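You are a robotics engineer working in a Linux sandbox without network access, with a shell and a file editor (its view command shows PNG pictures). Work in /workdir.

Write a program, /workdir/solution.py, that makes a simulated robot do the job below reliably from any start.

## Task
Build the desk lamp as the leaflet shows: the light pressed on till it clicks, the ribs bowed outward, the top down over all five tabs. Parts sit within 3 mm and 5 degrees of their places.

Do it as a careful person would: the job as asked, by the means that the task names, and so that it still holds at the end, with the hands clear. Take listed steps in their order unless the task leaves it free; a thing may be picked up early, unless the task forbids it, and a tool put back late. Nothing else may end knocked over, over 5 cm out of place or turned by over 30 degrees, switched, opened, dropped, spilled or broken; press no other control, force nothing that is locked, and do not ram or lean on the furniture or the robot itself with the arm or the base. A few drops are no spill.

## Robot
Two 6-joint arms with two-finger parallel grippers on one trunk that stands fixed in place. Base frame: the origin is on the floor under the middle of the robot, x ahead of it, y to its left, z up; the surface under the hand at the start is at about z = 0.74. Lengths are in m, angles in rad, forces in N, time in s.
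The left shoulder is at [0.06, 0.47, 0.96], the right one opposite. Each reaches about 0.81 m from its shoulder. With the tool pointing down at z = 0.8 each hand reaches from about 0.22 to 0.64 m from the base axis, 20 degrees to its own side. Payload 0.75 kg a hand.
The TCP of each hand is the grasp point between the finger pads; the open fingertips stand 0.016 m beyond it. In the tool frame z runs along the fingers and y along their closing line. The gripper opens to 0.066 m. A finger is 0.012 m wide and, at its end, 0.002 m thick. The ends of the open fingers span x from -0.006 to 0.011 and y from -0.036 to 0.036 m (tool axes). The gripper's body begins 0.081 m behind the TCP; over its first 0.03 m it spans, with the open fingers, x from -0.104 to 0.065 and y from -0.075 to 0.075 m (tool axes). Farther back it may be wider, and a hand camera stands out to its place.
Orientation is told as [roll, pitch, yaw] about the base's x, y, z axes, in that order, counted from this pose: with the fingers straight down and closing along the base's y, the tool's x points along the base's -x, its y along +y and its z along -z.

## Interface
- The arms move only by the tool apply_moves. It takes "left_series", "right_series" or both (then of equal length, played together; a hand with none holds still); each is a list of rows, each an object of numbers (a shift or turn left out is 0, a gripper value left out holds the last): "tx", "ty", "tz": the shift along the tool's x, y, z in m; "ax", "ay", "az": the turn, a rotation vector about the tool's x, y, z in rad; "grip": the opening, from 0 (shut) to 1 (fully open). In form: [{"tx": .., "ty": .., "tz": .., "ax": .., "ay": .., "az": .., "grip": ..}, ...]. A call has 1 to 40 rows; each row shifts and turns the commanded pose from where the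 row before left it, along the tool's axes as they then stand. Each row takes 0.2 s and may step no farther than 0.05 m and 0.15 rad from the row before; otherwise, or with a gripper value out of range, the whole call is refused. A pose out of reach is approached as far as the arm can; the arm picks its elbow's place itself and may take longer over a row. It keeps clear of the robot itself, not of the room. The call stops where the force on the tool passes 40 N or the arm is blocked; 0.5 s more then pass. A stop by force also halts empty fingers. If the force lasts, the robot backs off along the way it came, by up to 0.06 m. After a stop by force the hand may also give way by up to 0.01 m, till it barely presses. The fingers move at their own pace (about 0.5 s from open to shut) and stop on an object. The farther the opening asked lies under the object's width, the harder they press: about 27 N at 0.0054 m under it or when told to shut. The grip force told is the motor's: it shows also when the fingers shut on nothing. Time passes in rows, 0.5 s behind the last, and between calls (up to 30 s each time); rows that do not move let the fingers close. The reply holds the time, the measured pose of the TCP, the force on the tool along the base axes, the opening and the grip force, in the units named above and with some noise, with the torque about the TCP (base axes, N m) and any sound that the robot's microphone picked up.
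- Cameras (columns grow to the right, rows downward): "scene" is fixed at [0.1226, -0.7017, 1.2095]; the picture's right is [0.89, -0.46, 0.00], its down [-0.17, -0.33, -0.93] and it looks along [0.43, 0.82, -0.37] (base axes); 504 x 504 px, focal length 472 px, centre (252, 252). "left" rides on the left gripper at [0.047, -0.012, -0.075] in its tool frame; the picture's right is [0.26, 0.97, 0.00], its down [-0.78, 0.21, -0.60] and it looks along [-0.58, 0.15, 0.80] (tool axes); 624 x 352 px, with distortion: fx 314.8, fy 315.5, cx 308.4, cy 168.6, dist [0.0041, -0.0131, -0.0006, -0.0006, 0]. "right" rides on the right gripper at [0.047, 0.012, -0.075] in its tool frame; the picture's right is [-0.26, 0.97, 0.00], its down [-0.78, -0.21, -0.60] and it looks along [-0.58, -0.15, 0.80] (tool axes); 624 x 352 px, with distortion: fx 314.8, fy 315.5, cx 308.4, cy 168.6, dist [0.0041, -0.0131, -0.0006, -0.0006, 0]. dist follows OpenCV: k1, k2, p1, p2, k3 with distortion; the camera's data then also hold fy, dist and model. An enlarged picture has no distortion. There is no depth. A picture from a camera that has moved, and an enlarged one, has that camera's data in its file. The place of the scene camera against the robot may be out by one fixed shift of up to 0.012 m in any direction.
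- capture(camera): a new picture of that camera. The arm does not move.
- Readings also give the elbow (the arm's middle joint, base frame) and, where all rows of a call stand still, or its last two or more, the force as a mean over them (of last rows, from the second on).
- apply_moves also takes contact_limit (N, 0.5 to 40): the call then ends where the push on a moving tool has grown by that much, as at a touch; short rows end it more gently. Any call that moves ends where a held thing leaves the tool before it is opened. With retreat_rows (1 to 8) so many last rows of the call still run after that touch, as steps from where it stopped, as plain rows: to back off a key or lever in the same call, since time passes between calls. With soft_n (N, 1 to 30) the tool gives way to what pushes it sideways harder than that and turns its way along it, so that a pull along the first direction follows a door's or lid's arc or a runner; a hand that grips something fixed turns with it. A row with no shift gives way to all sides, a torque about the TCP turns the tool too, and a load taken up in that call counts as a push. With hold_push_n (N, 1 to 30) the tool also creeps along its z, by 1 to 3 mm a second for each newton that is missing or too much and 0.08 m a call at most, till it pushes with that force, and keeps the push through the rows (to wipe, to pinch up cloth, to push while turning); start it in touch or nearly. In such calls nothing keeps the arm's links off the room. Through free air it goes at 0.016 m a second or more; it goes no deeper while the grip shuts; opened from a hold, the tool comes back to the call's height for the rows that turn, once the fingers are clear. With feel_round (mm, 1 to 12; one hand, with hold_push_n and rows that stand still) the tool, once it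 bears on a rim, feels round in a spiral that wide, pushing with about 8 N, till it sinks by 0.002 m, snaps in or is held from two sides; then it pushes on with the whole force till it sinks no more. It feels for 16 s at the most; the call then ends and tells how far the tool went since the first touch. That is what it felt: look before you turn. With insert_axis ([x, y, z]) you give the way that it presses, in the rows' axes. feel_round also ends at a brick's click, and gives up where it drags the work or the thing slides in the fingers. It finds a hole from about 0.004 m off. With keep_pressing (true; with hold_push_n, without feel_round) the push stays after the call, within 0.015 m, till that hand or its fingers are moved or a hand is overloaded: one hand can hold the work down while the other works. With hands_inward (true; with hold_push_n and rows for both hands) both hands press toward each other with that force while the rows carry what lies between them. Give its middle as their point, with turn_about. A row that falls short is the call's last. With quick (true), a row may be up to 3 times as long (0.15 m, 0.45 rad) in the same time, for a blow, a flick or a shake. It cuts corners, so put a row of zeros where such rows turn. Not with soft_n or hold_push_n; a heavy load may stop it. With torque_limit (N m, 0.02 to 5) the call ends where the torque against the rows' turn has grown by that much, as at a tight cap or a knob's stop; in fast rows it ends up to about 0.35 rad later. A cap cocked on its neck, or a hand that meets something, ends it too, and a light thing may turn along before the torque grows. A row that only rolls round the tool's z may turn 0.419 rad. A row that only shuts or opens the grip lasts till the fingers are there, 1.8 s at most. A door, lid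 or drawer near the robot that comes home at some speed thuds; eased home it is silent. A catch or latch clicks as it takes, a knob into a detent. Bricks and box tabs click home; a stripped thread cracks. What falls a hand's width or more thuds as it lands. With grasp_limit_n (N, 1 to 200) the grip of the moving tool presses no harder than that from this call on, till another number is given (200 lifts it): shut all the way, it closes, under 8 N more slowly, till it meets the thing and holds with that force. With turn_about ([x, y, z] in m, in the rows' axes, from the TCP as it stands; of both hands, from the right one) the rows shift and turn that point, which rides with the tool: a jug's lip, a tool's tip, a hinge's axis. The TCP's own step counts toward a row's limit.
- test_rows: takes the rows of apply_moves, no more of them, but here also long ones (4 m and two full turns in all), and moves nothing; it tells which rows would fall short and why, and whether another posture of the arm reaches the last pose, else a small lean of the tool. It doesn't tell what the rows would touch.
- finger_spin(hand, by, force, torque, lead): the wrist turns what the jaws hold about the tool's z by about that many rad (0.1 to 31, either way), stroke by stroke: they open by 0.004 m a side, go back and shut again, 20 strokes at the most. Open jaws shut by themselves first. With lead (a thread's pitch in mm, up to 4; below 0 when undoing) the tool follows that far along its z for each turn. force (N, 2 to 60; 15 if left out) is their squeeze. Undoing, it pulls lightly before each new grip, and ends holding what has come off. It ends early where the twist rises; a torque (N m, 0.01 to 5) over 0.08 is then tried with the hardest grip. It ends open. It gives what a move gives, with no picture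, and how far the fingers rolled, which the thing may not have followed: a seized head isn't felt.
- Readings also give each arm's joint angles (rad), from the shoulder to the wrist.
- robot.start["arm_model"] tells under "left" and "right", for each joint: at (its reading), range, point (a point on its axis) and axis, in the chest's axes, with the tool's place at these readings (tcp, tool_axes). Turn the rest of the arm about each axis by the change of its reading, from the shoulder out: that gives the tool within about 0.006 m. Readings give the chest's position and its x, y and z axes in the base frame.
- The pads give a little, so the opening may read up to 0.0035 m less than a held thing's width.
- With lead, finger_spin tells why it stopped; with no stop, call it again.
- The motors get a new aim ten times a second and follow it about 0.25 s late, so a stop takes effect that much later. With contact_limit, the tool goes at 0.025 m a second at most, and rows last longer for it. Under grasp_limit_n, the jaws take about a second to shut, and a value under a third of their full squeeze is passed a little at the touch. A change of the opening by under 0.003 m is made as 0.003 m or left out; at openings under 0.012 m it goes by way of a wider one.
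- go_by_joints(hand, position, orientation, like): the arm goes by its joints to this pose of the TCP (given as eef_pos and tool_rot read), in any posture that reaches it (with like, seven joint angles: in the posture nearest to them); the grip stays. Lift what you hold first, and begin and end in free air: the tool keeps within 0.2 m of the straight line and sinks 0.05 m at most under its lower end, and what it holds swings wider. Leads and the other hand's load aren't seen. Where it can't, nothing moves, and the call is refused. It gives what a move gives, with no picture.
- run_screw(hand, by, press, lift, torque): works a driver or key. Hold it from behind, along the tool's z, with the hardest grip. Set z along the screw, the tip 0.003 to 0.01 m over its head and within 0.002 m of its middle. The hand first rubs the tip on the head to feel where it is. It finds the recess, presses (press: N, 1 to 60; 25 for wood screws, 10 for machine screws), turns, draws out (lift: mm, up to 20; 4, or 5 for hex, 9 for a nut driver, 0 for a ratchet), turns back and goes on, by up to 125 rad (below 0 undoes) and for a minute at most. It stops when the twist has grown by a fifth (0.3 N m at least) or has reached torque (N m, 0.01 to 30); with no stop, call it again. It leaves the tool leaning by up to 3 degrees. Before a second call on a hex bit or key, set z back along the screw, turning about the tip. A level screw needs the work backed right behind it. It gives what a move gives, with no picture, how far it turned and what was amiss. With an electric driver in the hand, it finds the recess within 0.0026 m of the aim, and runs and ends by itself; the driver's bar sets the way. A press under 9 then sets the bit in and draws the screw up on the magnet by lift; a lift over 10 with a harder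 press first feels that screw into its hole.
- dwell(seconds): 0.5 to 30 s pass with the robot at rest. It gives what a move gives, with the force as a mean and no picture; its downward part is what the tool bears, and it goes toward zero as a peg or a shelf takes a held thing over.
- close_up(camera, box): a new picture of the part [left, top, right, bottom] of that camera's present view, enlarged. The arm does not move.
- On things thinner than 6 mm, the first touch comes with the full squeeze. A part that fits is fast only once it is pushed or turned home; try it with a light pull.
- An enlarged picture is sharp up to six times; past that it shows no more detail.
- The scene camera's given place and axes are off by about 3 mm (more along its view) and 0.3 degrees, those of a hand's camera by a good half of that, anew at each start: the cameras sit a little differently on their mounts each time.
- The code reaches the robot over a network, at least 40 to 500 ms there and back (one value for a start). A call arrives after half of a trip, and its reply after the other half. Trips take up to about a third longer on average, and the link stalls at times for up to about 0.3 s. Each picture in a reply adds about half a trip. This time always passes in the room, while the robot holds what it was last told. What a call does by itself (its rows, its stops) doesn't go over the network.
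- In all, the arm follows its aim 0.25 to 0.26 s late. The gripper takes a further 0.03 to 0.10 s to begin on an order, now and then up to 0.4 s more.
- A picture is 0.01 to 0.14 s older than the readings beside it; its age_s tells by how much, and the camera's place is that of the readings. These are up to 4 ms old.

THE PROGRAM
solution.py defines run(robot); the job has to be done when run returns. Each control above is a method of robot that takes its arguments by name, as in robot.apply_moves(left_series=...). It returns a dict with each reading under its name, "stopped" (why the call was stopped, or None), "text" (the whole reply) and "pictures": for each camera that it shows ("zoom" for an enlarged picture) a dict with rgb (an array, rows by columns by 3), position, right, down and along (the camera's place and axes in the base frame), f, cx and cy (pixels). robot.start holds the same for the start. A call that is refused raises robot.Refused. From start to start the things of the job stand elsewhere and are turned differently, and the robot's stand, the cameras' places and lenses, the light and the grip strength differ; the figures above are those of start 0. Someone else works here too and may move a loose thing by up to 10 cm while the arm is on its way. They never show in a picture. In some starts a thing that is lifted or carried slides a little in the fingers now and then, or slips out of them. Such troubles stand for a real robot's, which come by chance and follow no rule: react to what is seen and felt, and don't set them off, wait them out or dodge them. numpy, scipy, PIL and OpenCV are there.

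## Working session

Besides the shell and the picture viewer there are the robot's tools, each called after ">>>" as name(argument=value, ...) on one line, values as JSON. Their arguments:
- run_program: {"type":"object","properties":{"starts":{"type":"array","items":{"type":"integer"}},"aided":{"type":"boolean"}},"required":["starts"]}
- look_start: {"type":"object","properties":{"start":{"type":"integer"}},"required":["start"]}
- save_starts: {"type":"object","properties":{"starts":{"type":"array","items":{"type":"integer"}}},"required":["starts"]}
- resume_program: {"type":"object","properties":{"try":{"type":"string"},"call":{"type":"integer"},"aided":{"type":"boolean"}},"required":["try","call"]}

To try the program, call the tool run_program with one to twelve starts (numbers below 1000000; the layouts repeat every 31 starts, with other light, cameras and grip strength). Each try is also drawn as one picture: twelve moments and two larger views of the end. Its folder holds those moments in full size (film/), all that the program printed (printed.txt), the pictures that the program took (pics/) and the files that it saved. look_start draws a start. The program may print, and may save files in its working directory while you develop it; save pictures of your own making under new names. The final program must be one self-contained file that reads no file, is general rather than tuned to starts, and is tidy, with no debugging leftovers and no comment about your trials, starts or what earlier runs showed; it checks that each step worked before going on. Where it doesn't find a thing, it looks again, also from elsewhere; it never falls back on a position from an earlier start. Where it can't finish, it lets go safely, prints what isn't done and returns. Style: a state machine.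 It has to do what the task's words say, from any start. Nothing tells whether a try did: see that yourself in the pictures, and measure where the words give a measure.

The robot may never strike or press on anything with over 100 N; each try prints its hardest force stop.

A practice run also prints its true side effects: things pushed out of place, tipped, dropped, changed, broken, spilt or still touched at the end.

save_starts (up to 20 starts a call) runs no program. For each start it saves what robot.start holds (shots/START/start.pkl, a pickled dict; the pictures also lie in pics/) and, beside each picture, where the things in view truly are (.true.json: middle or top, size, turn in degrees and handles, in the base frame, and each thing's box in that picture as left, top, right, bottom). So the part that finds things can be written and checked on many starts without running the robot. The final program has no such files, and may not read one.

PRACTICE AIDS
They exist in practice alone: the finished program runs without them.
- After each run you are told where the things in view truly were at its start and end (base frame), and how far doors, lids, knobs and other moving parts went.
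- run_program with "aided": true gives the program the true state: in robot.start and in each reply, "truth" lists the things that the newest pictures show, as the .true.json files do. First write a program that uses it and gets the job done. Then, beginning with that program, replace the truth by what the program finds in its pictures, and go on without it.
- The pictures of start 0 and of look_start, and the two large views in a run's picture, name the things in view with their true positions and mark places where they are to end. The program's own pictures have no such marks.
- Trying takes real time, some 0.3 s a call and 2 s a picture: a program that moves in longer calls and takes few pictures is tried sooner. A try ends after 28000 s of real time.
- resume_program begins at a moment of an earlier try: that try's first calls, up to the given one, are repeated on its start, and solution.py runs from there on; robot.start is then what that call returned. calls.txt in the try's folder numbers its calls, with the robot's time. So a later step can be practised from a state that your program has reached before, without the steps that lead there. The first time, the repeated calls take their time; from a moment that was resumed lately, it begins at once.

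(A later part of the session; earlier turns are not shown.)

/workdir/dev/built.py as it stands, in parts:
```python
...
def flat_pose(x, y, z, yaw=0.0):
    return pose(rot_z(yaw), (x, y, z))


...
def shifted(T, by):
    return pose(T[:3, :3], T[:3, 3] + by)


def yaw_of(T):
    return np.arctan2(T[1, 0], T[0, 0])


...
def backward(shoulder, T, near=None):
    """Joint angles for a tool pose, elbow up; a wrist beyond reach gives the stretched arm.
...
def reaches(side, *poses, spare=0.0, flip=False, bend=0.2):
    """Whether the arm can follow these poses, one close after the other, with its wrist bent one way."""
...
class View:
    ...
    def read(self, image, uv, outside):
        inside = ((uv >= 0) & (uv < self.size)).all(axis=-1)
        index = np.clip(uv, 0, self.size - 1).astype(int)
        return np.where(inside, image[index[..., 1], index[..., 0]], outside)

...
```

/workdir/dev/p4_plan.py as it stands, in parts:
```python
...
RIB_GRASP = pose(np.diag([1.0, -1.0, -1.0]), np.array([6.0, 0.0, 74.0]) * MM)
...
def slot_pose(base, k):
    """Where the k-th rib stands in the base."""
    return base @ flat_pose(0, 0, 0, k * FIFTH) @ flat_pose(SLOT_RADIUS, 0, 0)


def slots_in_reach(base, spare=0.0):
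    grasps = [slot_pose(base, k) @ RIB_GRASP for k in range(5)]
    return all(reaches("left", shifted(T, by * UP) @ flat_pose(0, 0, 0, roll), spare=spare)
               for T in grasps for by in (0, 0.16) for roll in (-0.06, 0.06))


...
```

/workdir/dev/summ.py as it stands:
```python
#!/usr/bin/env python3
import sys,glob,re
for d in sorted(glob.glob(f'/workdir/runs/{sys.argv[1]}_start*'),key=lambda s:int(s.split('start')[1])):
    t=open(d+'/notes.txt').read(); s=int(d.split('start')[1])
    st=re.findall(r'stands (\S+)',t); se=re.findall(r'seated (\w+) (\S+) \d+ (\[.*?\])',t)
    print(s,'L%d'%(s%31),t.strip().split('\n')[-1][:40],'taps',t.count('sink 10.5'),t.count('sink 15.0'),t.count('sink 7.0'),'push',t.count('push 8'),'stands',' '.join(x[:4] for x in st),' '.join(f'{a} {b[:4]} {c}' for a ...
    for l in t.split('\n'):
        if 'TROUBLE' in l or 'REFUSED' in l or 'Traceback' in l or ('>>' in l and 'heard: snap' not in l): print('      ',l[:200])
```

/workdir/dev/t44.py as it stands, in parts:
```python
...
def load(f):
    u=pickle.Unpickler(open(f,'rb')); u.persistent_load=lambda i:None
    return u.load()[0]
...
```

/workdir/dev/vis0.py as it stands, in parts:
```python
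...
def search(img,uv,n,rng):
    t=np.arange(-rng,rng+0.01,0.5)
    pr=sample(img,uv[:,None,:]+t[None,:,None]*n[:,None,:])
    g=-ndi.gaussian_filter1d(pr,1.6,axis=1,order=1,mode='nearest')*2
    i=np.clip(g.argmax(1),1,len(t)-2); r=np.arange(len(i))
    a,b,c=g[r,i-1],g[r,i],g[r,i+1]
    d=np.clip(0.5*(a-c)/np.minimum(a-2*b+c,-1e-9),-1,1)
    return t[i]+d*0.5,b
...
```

>>> run_program(starts=[136,137,138,139,140,141,142,143,144,145,146,147])

```text
start 136: the program ran to its end; ended at 958 s after 520 calls; force stops 0; side effects: none; picture: runs/071_start136/film.png
truly, at the start (base frame, m): lamp base middle [0.325, 0.132, 0.756], turned -176.0 degrees; shade tube middle [0.562, 0.191, 0.795], turned -163.0 degrees; plywood rib middle [0.501, 0.035, 0.816], turned 163.0 degrees; plywood rib middle [0.488, -0.009, 0.816], turned 163.0 degrees; plywood rib middle [0.475, -0.053, 0.816], turned 163.0 degrees; plywood rib middle [0.462, -0.097, 0.816], turned 163.0 degrees; plywood rib middle [0.449, -0.141, 0.816], turned 163.0 degrees; lamp top middle [0.674, 0.46, 0.753], turned -41.0 degrees; puck light middle [0.398, 0.262, 0.753], turned -61.0 degrees; slotted block middle [0.482, -0.055, 0.75], turned -107.0 degrees
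truly, at the end (base frame, m): lamp base middle [0.441, 0.308, 0.756], turned -177.0 degrees; shade tube middle [0.441, 0.308, 0.82], turned 137.0 degrees; plywood rib middle [0.475, 0.265, 0.82], turned -51.0 degrees; plywood rib middle [0.411, 0.262, 0.82], turned -123.0 degrees; plywood rib middle [0.388, 0.322, 0.82], turned 165.0 degrees; plywood rib middle [0.438, 0.362, 0.82], turned 93.0 degrees; plywood rib middle [0.492, 0.327, 0.82], turned 21.0 degrees; lamp top middle [0.441, 0.307, 0.892], turned -105.0 degrees
set_round: the left arm fell short: stopped in row 10 (left hand): the held thing left the tool; the commanded pose is now the measured one
The lamp is built.

start 137: the program ran to its end; ended at 829 s after 426 calls; force stops 0; side effects: none; picture: runs/071_start137/film.png
truly, at the start (base frame, m): lamp base middle [0.486, 0.075, 0.756], turned -142.0 degrees; shade tube middle [0.639, 0.291, 0.795], turned -35.0 degrees; plywood rib middle [0.451, -0.073, 0.816], turned 178.0 degrees; plywood rib middle [0.449, -0.119, 0.816], turned 178.0 degrees; plywood rib middle [0.448, -0.165, 0.816], turned 178.0 degrees; plywood rib middle [0.446, -0.211, 0.816], turned 178.0 degrees; plywood rib middle [0.445, -0.257, 0.816], turned 178.0 degrees; lamp top middle [0.462, 0.426, 0.753], turned -149.0 degrees; puck light middle [0.495, 0.265, 0.753], turned 123.0 degrees; slotted block middle [0.455, -0.166, 0.75], turned -92.0 degrees; leaflet middle [0.749, -0.028, 0.873], turned -87.0 degrees
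truly, at the end (base frame, m): lamp base middle [0.432, 0.279, 0.756], turned -134.0 degrees; shade tube middle [0.432, 0.279, 0.82], turned -44.0 degrees; plywood rib middle [0.442, 0.225, 0.82], turned -80.0 degrees; plywood rib middle [0.384, 0.253, 0.82], turned -151.0 degrees; plywood rib middle [0.393, 0.317, 0.82], turned 137.0 degrees; plywood rib middle [0.456, 0.329, 0.82], turned 64.0 degrees; plywood rib middle [0.487, 0.272, 0.82], turned -7.0 degrees; lamp top middle [0.433, 0.279, 0.892], turned 83.0 degrees; slotted block middle [0.452, -0.16, 0.75], turned -91.0 degrees
The lamp is built.

start 138: the program ran to its end; ended at 884 s after 494 calls; force stops 0; side effects: none; picture: runs/071_start138/film.png
truly, at the start (base frame, m): lamp base middle [0.354, 0.109, 0.756], turned 115.0 degrees; shade tube middle [0.545, 0.229, 0.795], turned -22.0 degrees; plywood rib middle [0.476, -0.08, 0.816], turned -157.0 degrees; plywood rib middle [0.494, -0.122, 0.816], turned -157.0 degrees; plywood rib middle [0.512, -0.165, 0.816], turned -157.0 degrees; plywood rib middle [0.53, -0.207, 0.816], turned -157.0 degrees; plywood rib middle [0.548, -0.249, 0.816], turned -157.0 degrees; lamp top middle [0.489, 0.396, 0.753], turned -19.0 degrees; puck light middle [0.566, 0.125, 0.753], turned 74.0 degrees; slotted block middle [0.518, -0.162, 0.75], turned -67.0 degrees
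truly, at the end (base frame, m): lamp base middle [0.415, 0.245, 0.756], turned 108.0 degrees; shade tube middle [0.415, 0.245, 0.82], turned -19.0 degrees; plywood rib middle [0.447, 0.201, 0.82], turned -54.0 degrees; plywood rib middle [0.383, 0.201, 0.82], turned -126.0 degrees; plywood rib middle [0.363, 0.262, 0.82], turned 162.0 degrees; plywood rib middle [0.415, 0.3, 0.82], turned 90.0 degrees; plywood rib middle [0.467, 0.262, 0.82], turned 18.0 degrees; lamp top middle [0.415, 0.246, 0.892], turned -35.0 degrees
take_part: the tube is not where it was
The lamp is built.

start 139: the program ran to its end; ended at 822 s after 442 calls; force stops 0; side effects: none; picture: runs/071_start139/film.png
truly, at the start (base frame, m): lamp base middle [0.415, 0.138, 0.756], turned -120.0 degrees; shade tube middle [0.419, 0.304, 0.795], turned -173.0 degrees; plywood rib middle [0.433, -0.004, 0.816], turned -175.0 degrees; plywood rib middle [0.437, -0.05, 0.816], turned -175.0 degrees; plywood rib middle [0.441, -0.096, 0.816], turned -175.0 degrees; plywood rib middle [0.445, -0.142, 0.816], turned -175.0 degrees; plywood rib middle [0.449, -0.187, 0.816], turned -175.0 degrees; lamp top middle [0.545, 0.4, 0.753], turned 162.0 degrees; puck light middle [0.594, 0.076, 0.753], turned -114.0 degrees; slotted block middle [0.448, -0.095, 0.75], turned -85.0 degrees
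truly, at the end (base frame, m): lamp base middle [0.42, 0.237, 0.756], turned -124.0 degrees; shade tube middle [0.42, 0.238, 0.82], turned 179.0 degrees; plywood rib middle [0.439, 0.186, 0.82], turned -70.0 degrees; plywood rib middle [0.377, 0.204, 0.82], turned -142.0 degrees; plywood rib middle [0.375, 0.268, 0.82], turned 146.0 degrees; plywood rib middle [0.436, 0.29, 0.82], turned 74.0 degrees; plywood rib middle [0.475, 0.239, 0.82], turned 2.0 degrees; lamp top middle [0.421, 0.237, 0.892], turned 164.0 degrees
The lamp is built.

start 140: the program ran to its end; ended at 608 s after 385 calls; force stops 0; side effects: none; picture: runs/071_start140/film.png
truly, at the start (base frame, m): lamp base middle [0.5, 0.259, 0.756], turned 81.0 degrees; shade tube middle [0.345, 0.315, 0.795], turned 9.0 degrees; plywood rib middle [0.465, 0.09, 0.816], turned 153.0 degrees; plywood rib middle [0.444, 0.049, 0.816], turned 153.0 degrees; plywood rib middle [0.423, 0.008, 0.816], turned 153.0 degrees; plywood rib middle [0.402, -0.033, 0.816], turned 153.0 degrees; plywood rib middle [0.381, -0.074, 0.816], turned 153.0 degrees; lamp top middle [0.39, 0.558, 0.753], turned 164.0 degrees; puck light middle [0.579, 0.116, 0.753], turned 154.0 degrees; slotted block middle [0.429, 0.005, 0.75], turned -117.0 degrees; leaflet middle [0.77, 0.234, 0.873], turned -80.0 degrees
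truly, at the end (base frame, m): lamp base middle [0.468, 0.295, 0.756], turned 83.0 degrees; shade tube middle [0.469, 0.295, 0.82], turned 14.0 degrees; plywood rib middle [0.479, 0.241, 0.82], turned -79.0 degrees; plywood rib middle [0.421, 0.268, 0.82], turned -151.0 degrees; plywood rib middle [0.428, 0.332, 0.82], turned 137.0 degrees; plywood rib middle [0.491, 0.344, 0.82], turned 66.0 degrees; plywood rib middle [0.523, 0.288, 0.82], turned -7.0 degrees; lamp top middle [0.469, 0.294, 0.892], turned 155.0 degrees
The lamp is built.

start 141: the program ran to its end; ended at 754 s after 423 calls; force stops 0; side effects: none; picture: runs/071_start141/film.png
truly, at the start (base frame, m): lamp base middle [0.421, 0.152, 0.756], turned 76.0 degrees; shade tube middle [0.396, 0.009, 0.795], turned -89.0 degrees; plywood rib middle [0.57, -0.165, 0.816], turned 166.0 degrees; plywood rib middle [0.559, -0.21, 0.816], turned 166.0 degrees; plywood rib middle [0.547, -0.254, 0.816], turned 166.0 degrees; plywood rib middle [0.536, -0.299, 0.816], turned 166.0 degrees; plywood rib middle [0.525, -0.343, 0.816], turned 166.0 degrees; lamp top middle [0.571, 0.415, 0.753], turned 66.0 degrees; puck light middle [0.593, 0.084, 0.753], turned -98.0 degrees; slotted block middle [0.554, -0.256, 0.75], turned -104.0 degrees
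truly, at the end (base frame, m): lamp base middle [0.423, 0.267, 0.756], turned 81.0 degrees; shade tube middle [0.424, 0.267, 0.82], turned -162.0 degrees; plywood rib middle [0.375, 0.242, 0.82], turned -153.0 degrees; plywood rib middle [0.385, 0.306, 0.82], turned 135.0 degrees; plywood rib middle [0.448, 0.316, 0.82], turned 63.0 degrees; plywood rib middle [0.478, 0.258, 0.82], turned -9.0 degrees; lamp top middle [0.424, 0.267, 0.892], turned 9.0 degrees; slotted block middle [0.552, -0.25, 0.75], turned -103.0 degrees
The lamp is built.

start 142: the program ran to its end; ended at 821 s after 479 calls; force stops 0; side effects: none; picture: runs/071_start142/film.png
truly, at the start (base frame, m): lamp base middle [0.537, -0.007, 0.756], turned 56.0 degrees; shade tube middle [0.344, 0.26, 0.795], turned -20.0 degrees; plywood rib middle [0.561, -0.171, 0.816], turned -172.0 degrees; plywood rib middle [0.568, -0.216, 0.816], turned -172.0 degrees; plywood rib middle [0.575, -0.262, 0.816], turned -172.0 degrees; plywood rib middle [0.581, -0.307, 0.816], turned -172.0 degrees; plywood rib middle [0.588, -0.353, 0.816], turned -172.0 degrees; lamp top middle [0.571, 0.318, 0.753], turned 35.0 degrees; puck light middle [0.424, 0.157, 0.753], turned -4.0 degrees
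truly, at the end (base frame, m): lamp base middle [0.447, 0.299, 0.756], turned 39.0 degrees; shade tube middle [0.447, 0.298, 0.82], turned -10.0 degrees; plywood rib middle [0.481, 0.256, 0.82], turned -51.0 degrees; plywood rib middle [0.416, 0.253, 0.82], turned -123.0 degrees; plywood rib middle [0.394, 0.313, 0.82], turned 165.0 degrees; plywood rib middle [0.444, 0.354, 0.82], turned 93.0 degrees; plywood rib middle [0.498, 0.318, 0.82], turned 21.0 degrees; lamp top middle [0.447, 0.299, 0.892], turned -33.0 degrees; slotted block middle [0.579, -0.261, 0.75], turned -81.0 degrees
The lamp is built.

start 143: the program ran to its end; ended at 709 s after 434 calls; force stops 0; side effects: none; picture: runs/071_start143/film.png
truly, at the start (base frame, m): lamp base middle [0.564, 0.117, 0.756], turned 93.0 degrees; shade tube middle [0.383, -0.035, 0.795], turned 88.0 degrees; plywood rib middle [0.424, -0.116, 0.816], turned 144.0 degrees; plywood rib middle [0.397, -0.153, 0.816], turned 144.0 degrees; plywood rib middle [0.37, -0.19, 0.816], turned 144.0 degrees; plywood rib middle [0.343, -0.227, 0.816], turned 144.0 degrees; plywood rib middle [0.316, -0.265, 0.816], turned 144.0 degrees; lamp top middle [0.447, 0.367, 0.753], turned 58.0 degrees; puck light middle [0.594, 0.311, 0.753], turned 105.0 degrees; slotted block middle [0.375, -0.194, 0.75], turned -126.0 degrees
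truly, at the end (base frame, m): lamp base middle [0.392, 0.222, 0.756], turned 89.0 degrees; shade tube middle [0.392, 0.222, 0.82], turned 108.0 degrees; plywood rib middle [0.347, 0.19, 0.82], turned -145.0 degrees; plywood rib middle [0.348, 0.254, 0.82], turned 143.0 degrees; plywood rib middle [0.409, 0.273, 0.82], turned 71.0 degrees; plywood rib middle [0.447, 0.221, 0.82], turned -1.0 degrees; lamp top middle [0.392, 0.221, 0.892], turned 17.0 degrees; slotted block middle [0.375, -0.19, 0.75], turned -126.0 degrees
The lamp is built.

start 144: the program ran to its end; ended at 1733 s after 840 calls; force stops 0; side effects: none; picture: runs/071_start144/film.png
truly, at the start (base frame, m): lamp base middle [0.625, 0.103, 0.756], turned 11.0 degrees; shade tube middle [0.53, 0.429, 0.795], turned -60.0 degrees; plywood rib middle [0.409, 0.09, 0.816], turned -177.0 degrees; plywood rib middle [0.411, 0.044, 0.816], turned -177.0 degrees; plywood rib middle [0.413, -0.002, 0.816], turned -177.0 degrees; plywood rib middle [0.415, -0.048, 0.816], turned -177.0 degrees; plywood rib middle [0.417, -0.094, 0.816], turned -177.0 degrees; lamp top middle [0.384, 0.338, 0.753], turned -10.0 degrees; puck light middle [0.394, 0.224, 0.753], turned 0.0 degrees; slotted block middle [0.42, -0.002, 0.75], turned -87.0 degrees
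truly, at the end (base frame, m): lamp base middle [0.486, 0.295, 0.756], turned 17.0 degrees; shade tube middle [0.486, 0.296, 0.82], turned -78.0 degrees; plywood rib middle [0.502, 0.243, 0.82], turned -73.0 degrees; plywood rib middle [0.441, 0.264, 0.82], turned -145.0 degrees; plywood rib middle [0.442, 0.328, 0.82], turned 143.0 degrees; plywood rib middle [0.503, 0.347, 0.82], turned 71.0 degrees; plywood rib middle [0.54, 0.294, 0.82], turned -1.0 degrees; lamp top middle [0.334, 0.348, 0.753], turned -12.0 degrees; slotted block middle [0.357, 0.078, 0.75], turned -88.0 degrees; leaflet middle [0.824, 0.18, 0.873], turned -90.0 degrees
Not done: the top is not on the lamp, the block is not back in its place

start 145: the program ran to its end; ended at 863 s after 484 calls; force stops 0; side effects: none; picture: runs/071_start145/film.png
truly, at the start (base frame, m): lamp base middle [0.485, -0.008, 0.756], turned -93.0 degrees; shade tube middle [0.241, 0.079, 0.795], turned -14.0 degrees; plywood rib middle [0.613, -0.158, 0.816], turned 148.0 degrees; plywood rib middle [0.589, -0.197, 0.816], turned 148.0 degrees; plywood rib middle [0.564, -0.236, 0.816], turned 148.0 degrees; plywood rib middle [0.54, -0.275, 0.816], turned 148.0 degrees; plywood rib middle [0.515, -0.314, 0.816], turned 148.0 degrees; lamp top middle [0.51, 0.173, 0.753], turned 52.0 degrees; puck light middle [0.349, 0.329, 0.753], turned -135.0 degrees; slotted block middle [0.57, -0.24, 0.75], turned -122.0 degrees
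truly, at the end (base frame, m): lamp base middle [0.306, 0.14, 0.756], turned -72.0 degrees; shade tube middle [0.306, 0.141, 0.82], turned -6.0 degrees; plywood rib middle [0.306, 0.085, 0.82], turned -90.0 degrees; plywood rib middle [0.254, 0.123, 0.82], turned -162.0 degrees; plywood rib middle [0.274, 0.184, 0.82], turned 126.0 degrees; plywood rib middle [0.359, 0.124, 0.82], turned -18.0 degrees; lamp top middle [0.307, 0.14, 0.892], turned 0.0 degrees; slotted block middle [0.57, -0.238, 0.75], turned -122.0 degrees
place_base: the tube is not where it was
The lamp is built.

start 146: the program ran to its end; ended at 846 s after 498 calls; force stops 0; side effects: none; picture: runs/071_start146/film.png
truly, at the start (base frame, m): lamp base middle [0.417, 0.066, 0.756], turned 82.0 degrees; shade tube middle [0.606, 0.067, 0.795], turned 0.0 degrees; plywood rib middle [0.455, -0.093, 0.816], turned 159.0 degrees; plywood rib middle [0.438, -0.135, 0.816], turned 159.0 degrees; plywood rib middle [0.421, -0.178, 0.816], turned 159.0 degrees; plywood rib middle [0.404, -0.221, 0.816], turned 159.0 degrees; plywood rib middle [0.387, -0.264, 0.816], turned 159.0 degrees; lamp top middle [0.353, 0.364, 0.753], turned 128.0 degrees; puck light middle [0.49, 0.194, 0.753], turned -93.0 degrees; slotted block middle [0.427, -0.181, 0.75], turned -111.0 degrees
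truly, at the end (base frame, m): lamp base middle [0.461, 0.252, 0.756], turned 77.0 degrees; shade tube middle [0.461, 0.252, 0.82], turned 7.0 degrees; plywood rib middle [0.466, 0.197, 0.82], turned -85.0 degrees; plywood rib middle [0.411, 0.23, 0.82], turned -157.0 degrees; plywood rib middle [0.426, 0.293, 0.82], turned 131.0 degrees; plywood rib middle [0.49, 0.299, 0.82], turned 59.0 degrees; plywood rib middle [0.515, 0.24, 0.82], turned -13.0 degrees; lamp top middle [0.462, 0.252, 0.892], turned 149.0 degrees; slotted block middle [0.427, -0.173, 0.75], turned -111.0 degrees
place_base: the base is not where it was
The lamp is built.

start 147: the program ran to its end; ended at 804 s after 443 calls; force stops 0; side effects: none; picture: runs/071_start147/film.png
truly, at the start (base frame, m): lamp base middle [0.602, 0.19, 0.756], turned -25.0 degrees; shade tube middle [0.437, 0.103, 0.795], turned -126.0 degrees; plywood rib middle [0.375, -0.005, 0.816], turned 174.0 degrees; plywood rib middle [0.37, -0.051, 0.816], turned 174.0 degrees; plywood rib middle [0.366, -0.096, 0.816], turned 174.0 degrees; plywood rib middle [0.361, -0.142, 0.816], turned 174.0 degrees; plywood rib middle [0.356, -0.188, 0.816], turned 174.0 degrees; lamp top middle [0.574, 0.455, 0.753], turned -78.0 degrees; puck light middle [0.429, 0.32, 0.753], turned 146.0 degrees; slotted block middle [0.372, -0.097, 0.75], turned -96.0 degrees
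truly, at the end (base frame, m): lamp base middle [0.446, 0.278, 0.756], turned -29.0 degrees; shade tube middle [0.447, 0.277, 0.82], turned -106.0 degrees; plywood rib middle [0.484, 0.238, 0.82], turned -47.0 degrees; plywood rib middle [0.42, 0.23, 0.82], turned -119.0 degrees; plywood rib middle [0.393, 0.288, 0.82], turned 169.0 degrees; plywood rib middle [0.44, 0.332, 0.82], turned 97.0 degrees; plywood rib middle [0.496, 0.301, 0.82], turned 25.0 degrees; lamp top middle [0.447, 0.278, 0.892], turned -173.0 degrees
set_round: the left arm fell short: stopped in row 5 (left hand): the held thing left the tool; the commanded pose is now the measured one
The lamp is built.
```

```bash
cd /workdir/dev; ./summ.py 071 | cut -c1-170; grep -n "==" ../runs/071_start144/notes.txt | awk '{printf "%s %s | ", $1, $3}'; echo; n=$(grep -n "== take_part" ../runs/071_start144/notes.txt | sed -n 3p | cut -d: -f1); sed -n "$n,+40p" ../runs/071_start144/notes.txt | cut -c1-150
```

```text
136 L12 518|952 == finish real 1635 taps 8 1 1 push 1 stands 0.94 0.94 0.94 0.92 0.83 tube 0.95 [-0.24 -0.18 0.53] top 0.90 [0.08 -0.91 0.02]
       141|243   >> stopped in row 10 (left hand): the held thing left the tool; the commanded pose is now the measured one | 
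       141|243 !! TROUBLE set_round the left arm fell short: stopped in row 10 (left hand): the held thing left the tool; the commanded pose is now the measured one
137 L13 424|823 == finish real 1409 taps 5 1 2 push 1 stands 0.90 0.93 0.90 0.88 0.89 tube 0.95 [-0.71 -0.29 0.89] top 0.87 [0.49 -0.33 -0.90]
138 L14 492|878 == finish real 1636 taps 5 1 1 push 6 stands 0.95 0.91 0.92 0.95 0.94 tube 0.96 [-0.50 0.63 0.93] top 0.85 [0.83 1.31 -1.06]
       205|339 !! TROUBLE take_part the tube is not where it was
139 L15 440|816 == finish real 1437 taps 9 1 1 push 1 stands 0.93 0.96 0.95 0.94 0.93 tube 0.97 [-1.14 0.44 -0.19] top 0.92 [0.35 -0.83 -0.88]
140 L16 383|602 == finish real 1195 taps 5 1 1 push 1 stands 0.94 0.92 0.94 0.94 0.94 tube 0.93 [0.73 0.33 1.00] top 0.90 [0.38 -0.27 -0.49]
141 L17 421|749 == finish real 1455 taps 8 1 1 push 1 stands 0.90 0.93 0.96 0.86 0.92 tube 0.95 [0.68 0.35 0.89] top 0.93 [0.46 0.78 -1.27]
142 L18 477|816 == finish real 1596 taps 13 1 1 push 1 stands 0.94 0.96 0.86 0.91 0.92 tube 0.91 [0.69 -0.39 1.15] top 0.83 [0.24 0.40 -0.85]
143 L19 432|702 == finish real 1296 taps 6 1 2 push 1 stands 0.89 0.88 0.83 0.84 0.80 tube 0.93 [-0.61 -0.09 1.10] top 0.86 [-0.77 -0.47 -0.79]
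144 L20 834|1723 == take_part real 2418 taps 7 1 0 push 1 stands 0.94 0.93 0.93 0.94 0.93 tube 0.91 [0.22 0.33 1.30]
145 L21 482|856 == finish real 1500 taps 8 1 1 push 1 stands 0.95 0.97 0.93 0.96 0.94 tube 0.91 [0.68 -0.22 1.13] top 0.77 [1.36 -0.39 -0.67]
       58|93 !! TROUBLE place_base the tube is not where it was
146 L22 496|841 == finish real 1488 taps 8 1 1 push 1 stands 0.90 0.92 0.92 0.89 0.85 tube 0.98 [-0.23 0.75 1.32] top 0.89 [0.37 0.14 -1.23]
       71|110 !! TROUBLE place_base the base is not where it was
147 L23 441|799 == finish real 1410 taps 6 1 1 push 1 stands 0.95 0.92 0.92 0.94 0.97 tube 0.95 [0.61 -0.69 0.87] top 0.88 [0.65 -0.69 -1.19]
       146|246   >> stopped in row 5 (left hand): the held thing left the tool; the commanded pose is now the measured one | 
       146|246 !! TROUBLE set_round the left arm fell short: stopped in row 5 (left hand): the held thing left the tool; the commanded pose is now the measured one
1:0|0 survey | 16:45|89 decide | 17:45|89 place_base | 26:64|124 decide | 27:64|124 place_base | 36:84|165 decide | 37:84|165 study_base | 43:104|204 decide | 44:104|204 place_base | 53:124|242 decide | 54:124|242 study_base | 60:144|280 decide | 61:144|280 place_base | 70:164|318 decide | 71:164|318 study_base | 77:184|359 decide | 78:184|359 place_base | 87:204|398 decide | 88:204|398 study_base | 94:224|439 decide | 95:224|439 place_base | 105:245|479 decide | 106:245|479 study_base | 112:265|522 decide | 113:265|522 place_base | 122:285|561 decide | 123:285|561 study_base | 129:305|606 decide | 130:305|606 place_base | 139:325|644 decide | 140:325|644 study_base | 146:345|692 decide | 147:345|692 place_base | 156:365|730 decide | 157:365|730 study_base | 163:385|776 decide | 164:385|776 place_base | 174:406|817 decide | 175:406|817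 study_base | 181:426|863 decide | 182:426|863 place_base | 191:446|902 decide | 192:446|902 study_base | 198:466|951 decide | 199:466|951 place_base | 208:486|991 decide | 209:486|991 study_base | 215:506|1043 decide | 216:506|1043 place_base | 225:526|1082 decide | 226:526|1082 study_base | 232:546|1131 decide | 233:546|1131 place_base | 243:567|1173 decide | 244:567|1173 study_base | 250:587|1219 decide | 251:587|1219 take_part | 259:602|1250 press_light | 271:617|1280 decide | 272:617|1280 take_part | 279:630|1300 set_round | 288:643|1328 check_seated | 290:647|1334 decide | 291:647|1334 fetch_block | 304:669|1374 decide | 305:669|1374 take_rib | 314:686|1410 set_rib | 326:702|1447 decide | 327:702|1447 take_rib | 335:717|1480 set_rib | 346:731|1511 decide | 347:731|1511 take_rib | 355:746|1542 set_rib | 373:768|1588 decide | 374:768|1588 take_rib | 383:784|1619 set_rib | 394:798|1649 decide | 395:798|1649 take_rib | 403:813|1678 set_rib | 420:834|1723 decide | 421:834|1723 take_part | 
834|1723 == take_part real 2418
```

```bash
cd /workdir/dev; sed -n 16,80p ../runs/071_start144/notes.txt | cut -c1-130; grep -n "slid \[" ../runs/071_start144/notes.txt | cut -c1-70 | awk 'NR%2==0' | head -14; sed -n 1,45p ../runs/071_start138/notes.txt >/dev/null; grep -n "push\|sink 3.0\|base here\|held 0" ../runs/071_start138/notes.txt | head -48 | cut -c1-110
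```

```text
45|89 == decide real 134
45|89 == place_base real 134
45|89   shift top left [330.0 350.0 746.0] (0, 0.0)
49|94   measure top 1.000 [0.97 0.97] 196 d [-0.3 1.6 -1.2] tilt 0.173
54|106    settle left [1.30 0.18 1.32] [-0.04 0.28 0.03] trim [0.00 -1.41 -0.90 0.00 0.00 0.00]
55|106   measure top 0.607 [0.95 0.94] 93 d [-0.72 0.34 -0.28] tilt 0.165
56|109   at grasp [2.5 -0.4 1.0] [0.07 0.37 0.06]
57|111   gripped top 32.3 28.0
58|111   measure top 0.536 [0.94 0.93] 75 d [1.30 -0.72 0.47] tilt 0.293
58|111   bring at 0.786
64|124 == decide real 188
64|124 == place_base real 188
69|132   measure base 1.000 [0.94 0.95] 202 d [-0.60 0.44 -0.38] tilt 0.103
74|145    settle left [-0.9 -0.8 -2.4] [0.06 0.09 -0.04] trim [0.00 0.52 -0.05 0.00 0.00 0.00]
75|145   measure base 0.375 [0.94] 117 d [-0.26 -0.28 0.73] tilt 0.180
76|148   at grasp [-0.91 -0.45 -1.47] [0.22 0.13 -0.20]
77|149   gripped base 15.6 27.8
78|149   measure base 0.321 [0.93] 135 d [0.06 0.05 0.92] tilt 0.133
79|156   slid [-8.9 1.8 -0.5] 15.6
80|158   slid [-0.28 0.36 -0.58] 15.6
84|165 == decide real 255
84|165 == study_base real 255
88|172   sight left 1.000 0.912 237 d [5.3 0.5 -1.1] tilt 0.393 rise 1.430
92|179   sight left 1.000 0.941 223 d [0.21 -0.20 -0.24] tilt 0.522 rise 1.818
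96|187   sight left 1.000 0.950 228 d [0.48 -0.75 -0.63] tilt 0.315 rise 1.216
100|196   sight left 1.000 0.929 221 d [0.30 -0.60 -0.29] tilt 0.038 rise 0.342
104|204   sight left 1.000 0.912 219 d [-0.17 0.78 -0.55] tilt 0.397 rise 1.771
104|204 == decide real 310
104|204 == place_base real 310
109|213   measure base 1.000 [0.90 0.91] 214 d [0.17 0.05 -0.44] tilt 0.064
114|225    settle left [-0.07 -0.22 0.19] [-0.02 0.13 0.10] trim [0.00 -0.39 1.27 0.00 0.00 0.00]
115|225   measure base 0.518 [0.98 0.98] 82 d [0.13 -1.26 0.09] tilt 0.118
116|228   at grasp [0.98 0.43 0.24] [-0.02 0.15 0.03]
117|230   gripped base 15.6 28.4
118|230   measure base 0.464 [0.95 0.96] 76 d [-0.34 0.49 0.17] tilt 0.121
119|233   slid [0.51 -0.08 0.36] 15.6
120|235   slid [0.46 0.14 0.37] 15.6
124|242 == decide real 361
124|242 == study_base real 361
128|248   sight left 1.000 0.915 238 d [1.20 1.32 -0.12] tilt 0.113 rise 0.113
132|255   sight left 1.000 0.929 221 d [-0.70 0.21 0.16] tilt 0.345 rise 1.294
136|263   sight left 1.000 0.925 222 d [1.13 -0.61 -0.36] tilt 0.097 rise 1.073
140|272   sight left 1.000 0.878 209 d [0.84 -0.63 0.06] tilt 0.044 rise 0.731
144|280   sight left 1.000 0.933 223 d [0.28 -0.14 -0.21] tilt 0.169 rise 0.343
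144|280 == decide real 416
144|280 == place_base real 416
149|289   measure base 1.000 [0.92 0.92] 217 d [-0.23 0.04 -0.04] tilt 0.125
154|302    settle left [0.54 -1.18 1.18] [0.06 0.16 0.10] trim [0.0 -1.6 1.1 0.0 0.0 0.0]
155|302   measure base 0.518 [0.95 0.97] 84 d [0.54 -1.18 0.22] tilt 0.102
156|305   at grasp [1.8 -0.4 -0.4] [0.05 0.28 -0.04]
157|306   gripped base 15.6 27.9
158|306   measure base 0.464 [0.98 0.95] 82 d [0.22 -0.19 0.47] tilt 0.046
159|309   slid [0.37 0.23 0.37] 15.6
160|311   slid [0.42 0.60 0.41] 15.6
164|318 == decide real 469
164|318 == study_base real 469
168|324   sight left 1.000 0.927 241 d [0.6 1.7 -0.0] tilt 0.179 rise 0.268
172|332   sight left 1.000 0.916 218 d [0.83 -0.47 -0.04] tilt 0.110 rise 0.537
176|340   sight left 1.000 0.929 224 d [0.49 -0.44 -0.16] tilt 0.062 rise 0.330
180|350   sight left 1.000 0.937 222 d [0.67 -0.84 0.06] tilt 0.096 rise 0.841
184|359   sight left 1.000 0.904 217 d [0.47 0.25 -0.25] tilt 0.239 rise 0.746
184|359 == decide real 536
184|359 == place_base real 536
189|368   measure base 1.000 [0.89 0.91] 213 d [0.43 -0.12 0.01] tilt 0.087
194|381    settle left [0.35 -0.21 -0.39] [-0.00 -0.03 0.01] trim [0.00 -0.58 0.01 0.00 0.00 0.00]
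35:80|158   slid [-0.28 0.36 -0.58] 15.6
52:120|235   slid [0.46 0.14 0.37] 15.6
69:160|311   slid [0.42 0.60 0.41] 15.6
86:200|391   slid [0.48 0.64 0.48] 15.6
104:241|472   slid [0.31 0.96 0.43] 15.6
121:281|554   slid [0.43 1.43 0.50] 15.6
138:321|638   slid [0.43 1.41 0.24] 15.6
155:361|723   slid [0.1 2.4 0.5] 15.6
173:402|810   slid [0.3 2.5 0.3] 15.6
190:442|895   slid [0.3 2.0 0.9] 15.6
207:482|984   slid [0.22 1.45 0.74] 15.6
224:522|1075   slid [0.4 1.6 0.6] 15.6
242:563|1166   slid [0.14 0.23 0.46] 15.6
55:123|210   base here 0.939 93 [-1.6 -0.3 -0.3 5.4 2.7 -2.9]
56:123|210   held 0.871 61 [0.2 -0.0 -0.1 -0.4 -9.1 0.0]
59:127|219   sink 3.0 [-1.2 0.8 5.4] [0.17 0.06 0.12] [-3.3 2.0 3.5]
60:128|220   push 8 [-1.2 0.8 5.5] [-1.0 0.6 9.7]
61:129|222   push 12 [-1.1 0.7 4.8] [-1.1 1.7 16.0]
62:130|223   push 16 [-1.0 0.6 4.4] [-1.9 1.0 20.3]
63:131|224   push 20 [-0.9 0.6 4.0] [-0.8 1.5 24.1]
64:132|226   push 23 [-0.4 0.6 3.2] [-0.5 1.3 25.9]
65:135|229   base here 0.955 84 [-0.8 -0.9 0.1 1.8 0.4 -2.7]
66:135|229   held 0.200 14 [-2.9 0.8 4.1 0.3 -6.7 1.0]
69:139|238   sink 3.0 [0.7 -1.3 8.5] [-0.23 -0.37 -0.07] [-2.8 1.6 4.1]
70:140|239   push 8 [0.9 -1.3 8.5] [-1.1 0.5 7.1]
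71:141|241   push 12 [1.2 -1.6 8.2] [0.0 -0.2 11.5]
72:142|242   push 16 [1.9 -1.7 7.9] [1.9 -0.9 15.6]
73:143|243   push 20 [1.3 -1.1 3.5] [2.7 -0.9 18.1]
74:144|245   push 23 [0.9 -0.7 2.8] [2.0 -0.2 18.9]
75:147|248   base here 0.953 82 [-0.9 -1.1 -0.4 2.2 -0.8 -3.1]
76:147|248   held 0.278 20 [5.1 -1.9 -3.1 3.8 8.0 0.3]
78:150|255   sink 3.0 [2.5 -1.2 6.0] [-0.25 -0.59 0.18] [0.20 0.80 0.00]
79:151|256   push 8 [2.3 -1.0 5.1] [-0.0 -0.2 4.5]
80:152|258   push 12 [2.3 -1.1 4.6] [1.3 -0.4 8.1]
81:153|259   push 16 [2.3 -1.0 3.5] [0.8 -0.5 14.4]
82:154|260   push 20 [2.2 -1.0 3.2] [-0.8 0.6 20.2]
83:155|262   push 23 [2.0 -0.6 2.5] [0.3 0.8 22.5]
84:158|265   base here 0.932 82 [-0.7 -1.0 -0.3 2.1 0.6 -2.8]
85:158|265   held 0.357 25 [3.8 -1.5 -1.5 1.9 9.5 0.9]
87:161|272   sink 3.0 [0.4 -1.8 5.2] [-0.25 -0.30 0.11] [-0.60 -0.60 1.00]
88:162|273   push 8 [0.3 -1.8 4.9] [1.0 -0.2 4.2]
89:163|275   push 12 [0.4 -1.6 4.1] [1.0 -0.6 8.8]
90:164|276   push 16 [0.3 -1.7 2.9] [0.3 0.2 15.5]
91:165|278   push 20 [0.3 -1.7 2.7] [1.0 -0.4 19.2]
92:166|279   push 23 [0.2 -1.7 2.4] [0.5 0.2 22.9]
93:169|283   base here 0.919 79 [-0.8 -1.0 -0.3 3.3 -1.0 -3.4]
94:169|283   held 0.400 28 [3.4 -1.4 -1.1 5.6 7.6 -0.3]
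97:173|291   sink 3.0 [1.5 0.3 5.4] [-0.18 -0.55 0.29] [0.60 -0.10 0.70]
98:174|293   push 8 [1.5 0.4 5.1] [0.1 -0.0 4.3]
99:175|294   push 12 [1.6 0.1 3.9] [0.9 0.5 9.2]
100:176|295   push 16 [1.7 0.3 2.7] [-0.1 -0.2 14.2]
101:177|297   push 20 [1.6 0.3 2.3] [0.3 0.0 19.3]
102:178|298   push 23 [1.4 0.5 2.2] [0.2 0.9 23.1]
103:181|302   base here 0.954 83 [-0.7 -1.0 0.3 3.1 -0.5 -2.2]
104:181|302   held 0.371 26 [3.5 -1.4 -1.1 6.4 8.3 -0.0]
107:185|311   sink 3.0 [1.5 -1.8 5.8] [-0.35 -0.56 -0.09] [0.40 -0.60 -0.40]
108:186|312   push 8 [1.7 -2.0 5.0] [0.1 -0.3 2.7]
109:187|313   push 12 [1.8 -2.1 3.7] [1.1 -0.4 7.9]
110:188|315   push 16 [1.6 -1.9 2.3] [0.7 0.2 12.1]
111:189|316   push 20 [1.6 -1.7 1.5] [1.4 -0.2 17.1]
113:190|317   push 23 [0.3 -1.1 -2.7] [2.8 -1.7 16.6]
```

```bash
cd /workdir/dev; sed -n 1,200p harness.py | grep -n "def checkpoint" -A14; cat > t70.py <<'EOF'
from p5_job import *
import pickle,glob
for f in sorted(glob.glob('/workdir/runs/071_start144/ck_*_place_base.pkl'))[2:5]:
    d=pickle.load(open(f,'rb'))
    j=d if isinstance(d,dict) else d.__dict__
    if 'at' not in j: print(type(d), list(j)[:20]); break
    b=j['at']['base']; print(b[:3,3], yaw_of(b), j['site'][:3,3], yaw_of(j['site']), slots_in_reach(b), slots_in_reach(j['site']))
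    for k in range(5):
        T=slot_pose(b,k)@RIB_GRASP
        print(k,[reaches("left", shifted(T, by * UP) @ flat_pose(0, 0, 0, roll)) for by in (0,.16) for roll in (-.06,.06)], backward(SHOULDER['left'],shifted(T,.16*UP)).round(2))
EOF
python3 t70.py; python3 - <<'EOF'
import glob,re,collections
c=collections.Counter(); multi=[]
for f in sorted(glob.glob('/workdir/runs/0[4-7]*/notes.txt')):
    t=open(f).read()
    m=re.search(r'heard: snap\n\S+\s+push (\d+) (\[.*?\]) (\[.*?\])',t)
    g=re.findall(r'gripped light \S+ (\S+)',t)
    if m:
        c[m.group(1)]+=1
        if t.count('push 8')>1 or int(m.group(1))>=20: multi.append((f.split('/')[3],t.count('push 8'),m.group(1),g[-1] if g else None))
print(c); print(multi)
EOF
```

```text
37:    def checkpoint(s,job,name):
38-        s.tag=name; s.note('==',name,'real %.0f'%(time.time()-s.t0))
39-        p=pickle.Pickler(open('ck_%04d_%s.pkl'%(s.n,name),'wb')); p.persistent_id=lambda o:'robot' if o is s else None
40-        p.dump((job,name,s.n))
41-    def restore(s,file):
42-        u=pickle.Unpickler(open(file,'rb')); u.persistent_load=lambda i:s
43-        job,name,s.n=u.load()
44-        if not hasattr(job,'unchecked'): job.unchecked=None
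45-        import p2_vision as V
46-        job.parts={"base": V.BASE, "light": V.PUCK, "tube": V.TUBE, "top": V.TOP, "block": V.block_with(job.seats)}
47-        return job,name
48-    def save(s):
49-        s.flush(); pickle.dump((s.log,s.views),open('log.pkl','wb'))
50-def main(robot,Job):
51-    import json
Counter({'20': 84, '16': 33, '23': 1})
[('040_start10', 1, '20', '33.3'), ('040_start11', 1, '20', '32.4'), ('040_start12', 1, '20', '32.6'), ('040_start13', 1, '20', '33.2'), ('040_start14', 1, '20', '29.0'), ('040_start15', 1, '20', '30.1'), ('040_start5', 1, '20', '32.9'), ('040_start7', 1, '20', '33.6'), ('040_start8', 1, '20', '29.6'), ('040_start9', 1, '20', '32.0'), ('041_start1', 1, '20', '32.9'), ('041_start17', 1, '20', '31.1'), ('041_start18', 1, '20', '29.0'), ('041_start28', 1, '20', '33.0'), ('041_start7', 1, '20', '32.7'), ('047_start12', 1, '20', '33.0'), ('047_start7', 1, '20', '32.7'), ('048_start31', 1, '20', '33.1'), ('048_start33', 1, '20', '33.4'), ('048_start34', 1, '20', '33.7'), ('048_start35', 1, '20', '30.0'), ('048_start51', 1, '20', '26.7'), ('048_start52', 1, '20', '32.0'), ('048_start53', 1, '20', '31.0'), ('048_start54', 1, '20', '28.4'), ('048_start55', 1, '20', '31.3'), ('048_start56', 1, '20', '32.2'), ('048_start57', 1, '20', '32.5'), ('049_start36', 1, '20', '33.5'), ('049_start37', 1, '20', '32.6'), ('049_start38', 1, '20', '30.1'), ('049_start58', 1, '20', '28.2'), ('049_start59', 1, '20', '28.9'), ('049_start60', 1, '20', '33.0'), ('049_start61', 1, '20', '26.7'), ('053_start105', 1, '20', '33.4'), ('053_start107', 1, '20', '32.9'), ('053_start108', 1, '20', '28.7'), ('053_start74', 1, '20', '30.0'), ('053_start75', 1, '20', '29.7'), ('053_start77', 1, '20', '33.2'), ('053_start79', 1, '20', '32.5'), ('053_start80', 1, '20',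 '32.9'), ('057_start64', 1, '20', '30.0'), ('057_start65', 1, '20', '32.9'), ('057_start66', 1, '20', '32.9'), ('057_start67', 1, '20', '32.9'), ('057_start68', 1, '20', '32.9'), ('057_start70', 1, '20', '32.9'), ('057_start71', 1, '20', '33.1'), ('057_start72', 1, '20', '32.9'), ('057_start73', 1, '20', '32.6'), ('057_start82', 1, '20', '30.2'), ('058_start83', 1, '20', '25.2'), ('058_start84', 1, '20', '32.7'), ('058_start85', 1, '20', '33.2'), ('058_start86', 1, '20', '32.7'), ('058_start88', 1, '20', '24.1'), ('058_start89', 1, '20', '30.6'), ('058_start90', 1, '20', '32.7'), ('058_start92', 1, '20', '33.1'), ('058_start94', 1, '20', '26.3'), ('059_start100', 1, '20', '27.3'), ('059_start102', 1, '20', '32.0'), ('059_start103', 1, '20', '27.5'), ('059_start104', 1, '20', '26.0'), ('059_start111', 1, '20', '33.3'), ('059_start96', 1, '20', '28.8'), ('059_start97', 1, '20', '29.2'), ('059_start98', 1, '20', '26.9'), ('068_start113', 1, '20', '32.3'), ('068_start114', 1, '20', '31.2'), ('068_start115', 1, '20', '33.0'), ('068_start118', 1, '20', '24.8'), ('068_start120', 1, '20', '32.6'), ('068_start121', 1, '20', '32.4'), ('071_start136', 1, '20', '29.4'), ('071_start138', 6, '23', '32.8'), ('071_start139', 1, '20', '32.7'), ('071_start140', 1, '20', '32.7'), ('071_start141', 1, '20', '29.9'), ('071_start143', 1, '20', '28.8'), ('071_start144', 1, '20', '27.8'), ('071_start145', 1, '20', '23.9'), ('071_start147', 1, '20', '29.2')]Traceback (most recent call last):
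  File "/workdir/dev/t70.py", line 4, in <module>
    d=pickle.load(open(f,'rb'))
_pickle.UnpicklingError: A load persistent id instruction was encountered, but no persistent_load function was specified.
```

```bash
cd /workdir/dev; cat > t70.py <<'EOF'
from p5_job import *
import pickle,glob
for f in sorted(glob.glob('/workdir/runs/071_start144/ck_*_place_base.pkl'))[2:4]:
    u=pickle.Unpickler(open(f,'rb')); u.persistent_load=lambda i:None
    j=u.load()[0].__dict__
    b=j['at']['base']; print(b[:3,3], yaw_of(b), j['site'][:3,3], yaw_of(j['site']), slots_in_reach(b), slots_in_reach(j['site']))
    for k in range(5):
        T=slot_pose(b,k)@RIB_GRASP
        print(k,[reaches("left", shifted(T, by * UP) @ flat_pose(0, 0, 0, roll)) for by in (0,.16) for roll in (-.06,.06)], backward(SHOULDER['left'],shifted(T,.16*UP)).round(2))
EOF
python3 t70.py; sed -n 46,62p ../runs/071_start138/notes.txt | cut -c1-120;  sed -n 112,116p ../runs/071_start138/notes.txt | cut -c1-120; ls ../runs/071_start138/ov | head -40 | tr '\n' ' '; cat /workdir/my/ov.py
```

```text
[0.48356242 0.30096133 0.765     ] 0.9932948141907866 [0.48  0.3   0.765] 1.2720323466137038 False True
0 [True, True, True, True] [-0.27  0.39  1.23  0.    1.52  1.88]
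1 [True, True, True, True] [-0.32  0.18  1.54  0.    1.42  0.58]
2 [True, True, True, True] [-0.47  0.21  1.5   0.    1.43 -0.83]
3 [True, True, True, True] [-0.48  0.44  1.16  0.    1.55 -2.1 ]
4 [False, False, False, False] [-0.37  0.56  0.96  0.    1.63  3.04]
[0.48147868 0.30165986 0.765     ] 1.0071611349593201 [0.48  0.3   0.765] 1.272032346613704 False True
0 [True, True, True, True] [-0.27  0.38  1.25  0.    1.51  1.87]
1 [True, True, True, True] [-0.32  0.17  1.55  0.    1.42  0.56]
2 [True, True, True, True] [-0.47  0.2   1.51  0.    1.43 -0.85]
3 [True, True, True, True] [-0.48  0.43  1.17  0.    1.54 -2.12]
4 [True, False, True, False] [-0.37  0.55  0.97  0.    1.62  3.02]
110|187   measure light 1.000 [0.96 0.93] 73 d [4.5 1.9 0.8] tilt 0.061
115|198    settle left [-1.6 -1.5 -2.0] [-0.02 -0.06 0.12] trim [0.0 0.5 5.7 0.0 0.0 0.0]
116|200    settle left [1.24 -1.07 1.24] [-0.05 0.44 -0.10] trim [0.0 -1.1 6.6 0.0 0.0 0.0]
117|200   measure light 0.958 [0.97 0.97] 78 d [-1.7 -0.4 1.7] tilt 0.053
118|202   at grasp [4.1 -0.2 2.0] [-0.04 0.60 -0.10]
119|204   gripped light 47.5 32.8
120|204   measure light 0.917 [0.83 0.85] 60 d [0.5 0.1 2.0] tilt 0.150
120|204 == press_light real 368
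120|204   bring at 0.804
123|210   base here 0.939 93 [-1.6 -0.3 -0.3 5.4 2.7 -2.9]
123|210   held 0.871 61 [0.2 -0.0 -0.1 -0.4 -9.1 0.0]
125|214    settle left [1.6 -0.0 0.3] [-0.05 0.08 -0.05] trim [0.0 0.2 3.6 0.0 0.0 0.0]
126|217    settle left [2.4 -0.3 1.4] [0.01 0.17 -0.15] trim [0.00 1.12 -1.02 0.00 0.00 0.00]
127|219   sink 3.0 [-1.2 0.8 5.4] [0.17 0.06 0.12] [-3.3 2.0 3.5]
128|220   push 8 [-1.2 0.8 5.5] [-1.0 0.6 9.7]
129|222   push 12 [-1.1 0.7 4.8] [-1.1 1.7 16.0]
130|223   push 16 [-1.0 0.6 4.4] [-1.9 1.0 20.3]
190|317   >> None | heard: snap
190|317   push 23 [0.3 -1.1 -2.7] [2.8 -1.7 16.6]
194|323 == decide real 621
194|323 == take_part real 621
199|329   measure tube 0.797 [0.98 0.94] 141 d [4.3 -2.1 0.3] tilt 0.588
0003.jpg 0003.npy 0005.jpg 0005.npy 0008.jpg 0008.npy 0010.jpg 0010.npy 0012.jpg 0012.npy 0014.jpg 0014.npy 0017.jpg 0017.npy 0020.jpg 0020.npy 0024.jpg 0024.npy 0028.jpg 0028.npy 0032.jpg 0032.npy 0035.jpg 0035.npy 0039.jpg 0039.npy 0044.jpg 0044.npy 0047.jpg 0047.npy 0048.jpg 0048.npy 0055.jpg 0055.npy 0058.jpg 0058.npy 0068.jpg 0068.npy 0072.jpg 0072.npy import sys,glob,cv2,numpy as np
sys.path.insert(0,'/workdir/dev'); import dbg
run=sys.argv[1]; cols=int(sys.argv[2]); fs=sorted(glob.glob(f'/workdir/runs/{run}/ov/*.jpg'))
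sel=sys.argv[3:]
if len(sel)==1 and sel[0].startswith('-'): fs=fs[int(sel[0]):]
elif sel: fs=[f'/workdir/runs/{run}/ov/{int(x):04d}.jpg' for x in sel]
ims=[]
for f in fs:
    im=cv2.imread(f)[...,::-1].copy(); dbg.text(im,f[-8:-4]); ims.append(im)
dbg.sheet(ims,cols)
```

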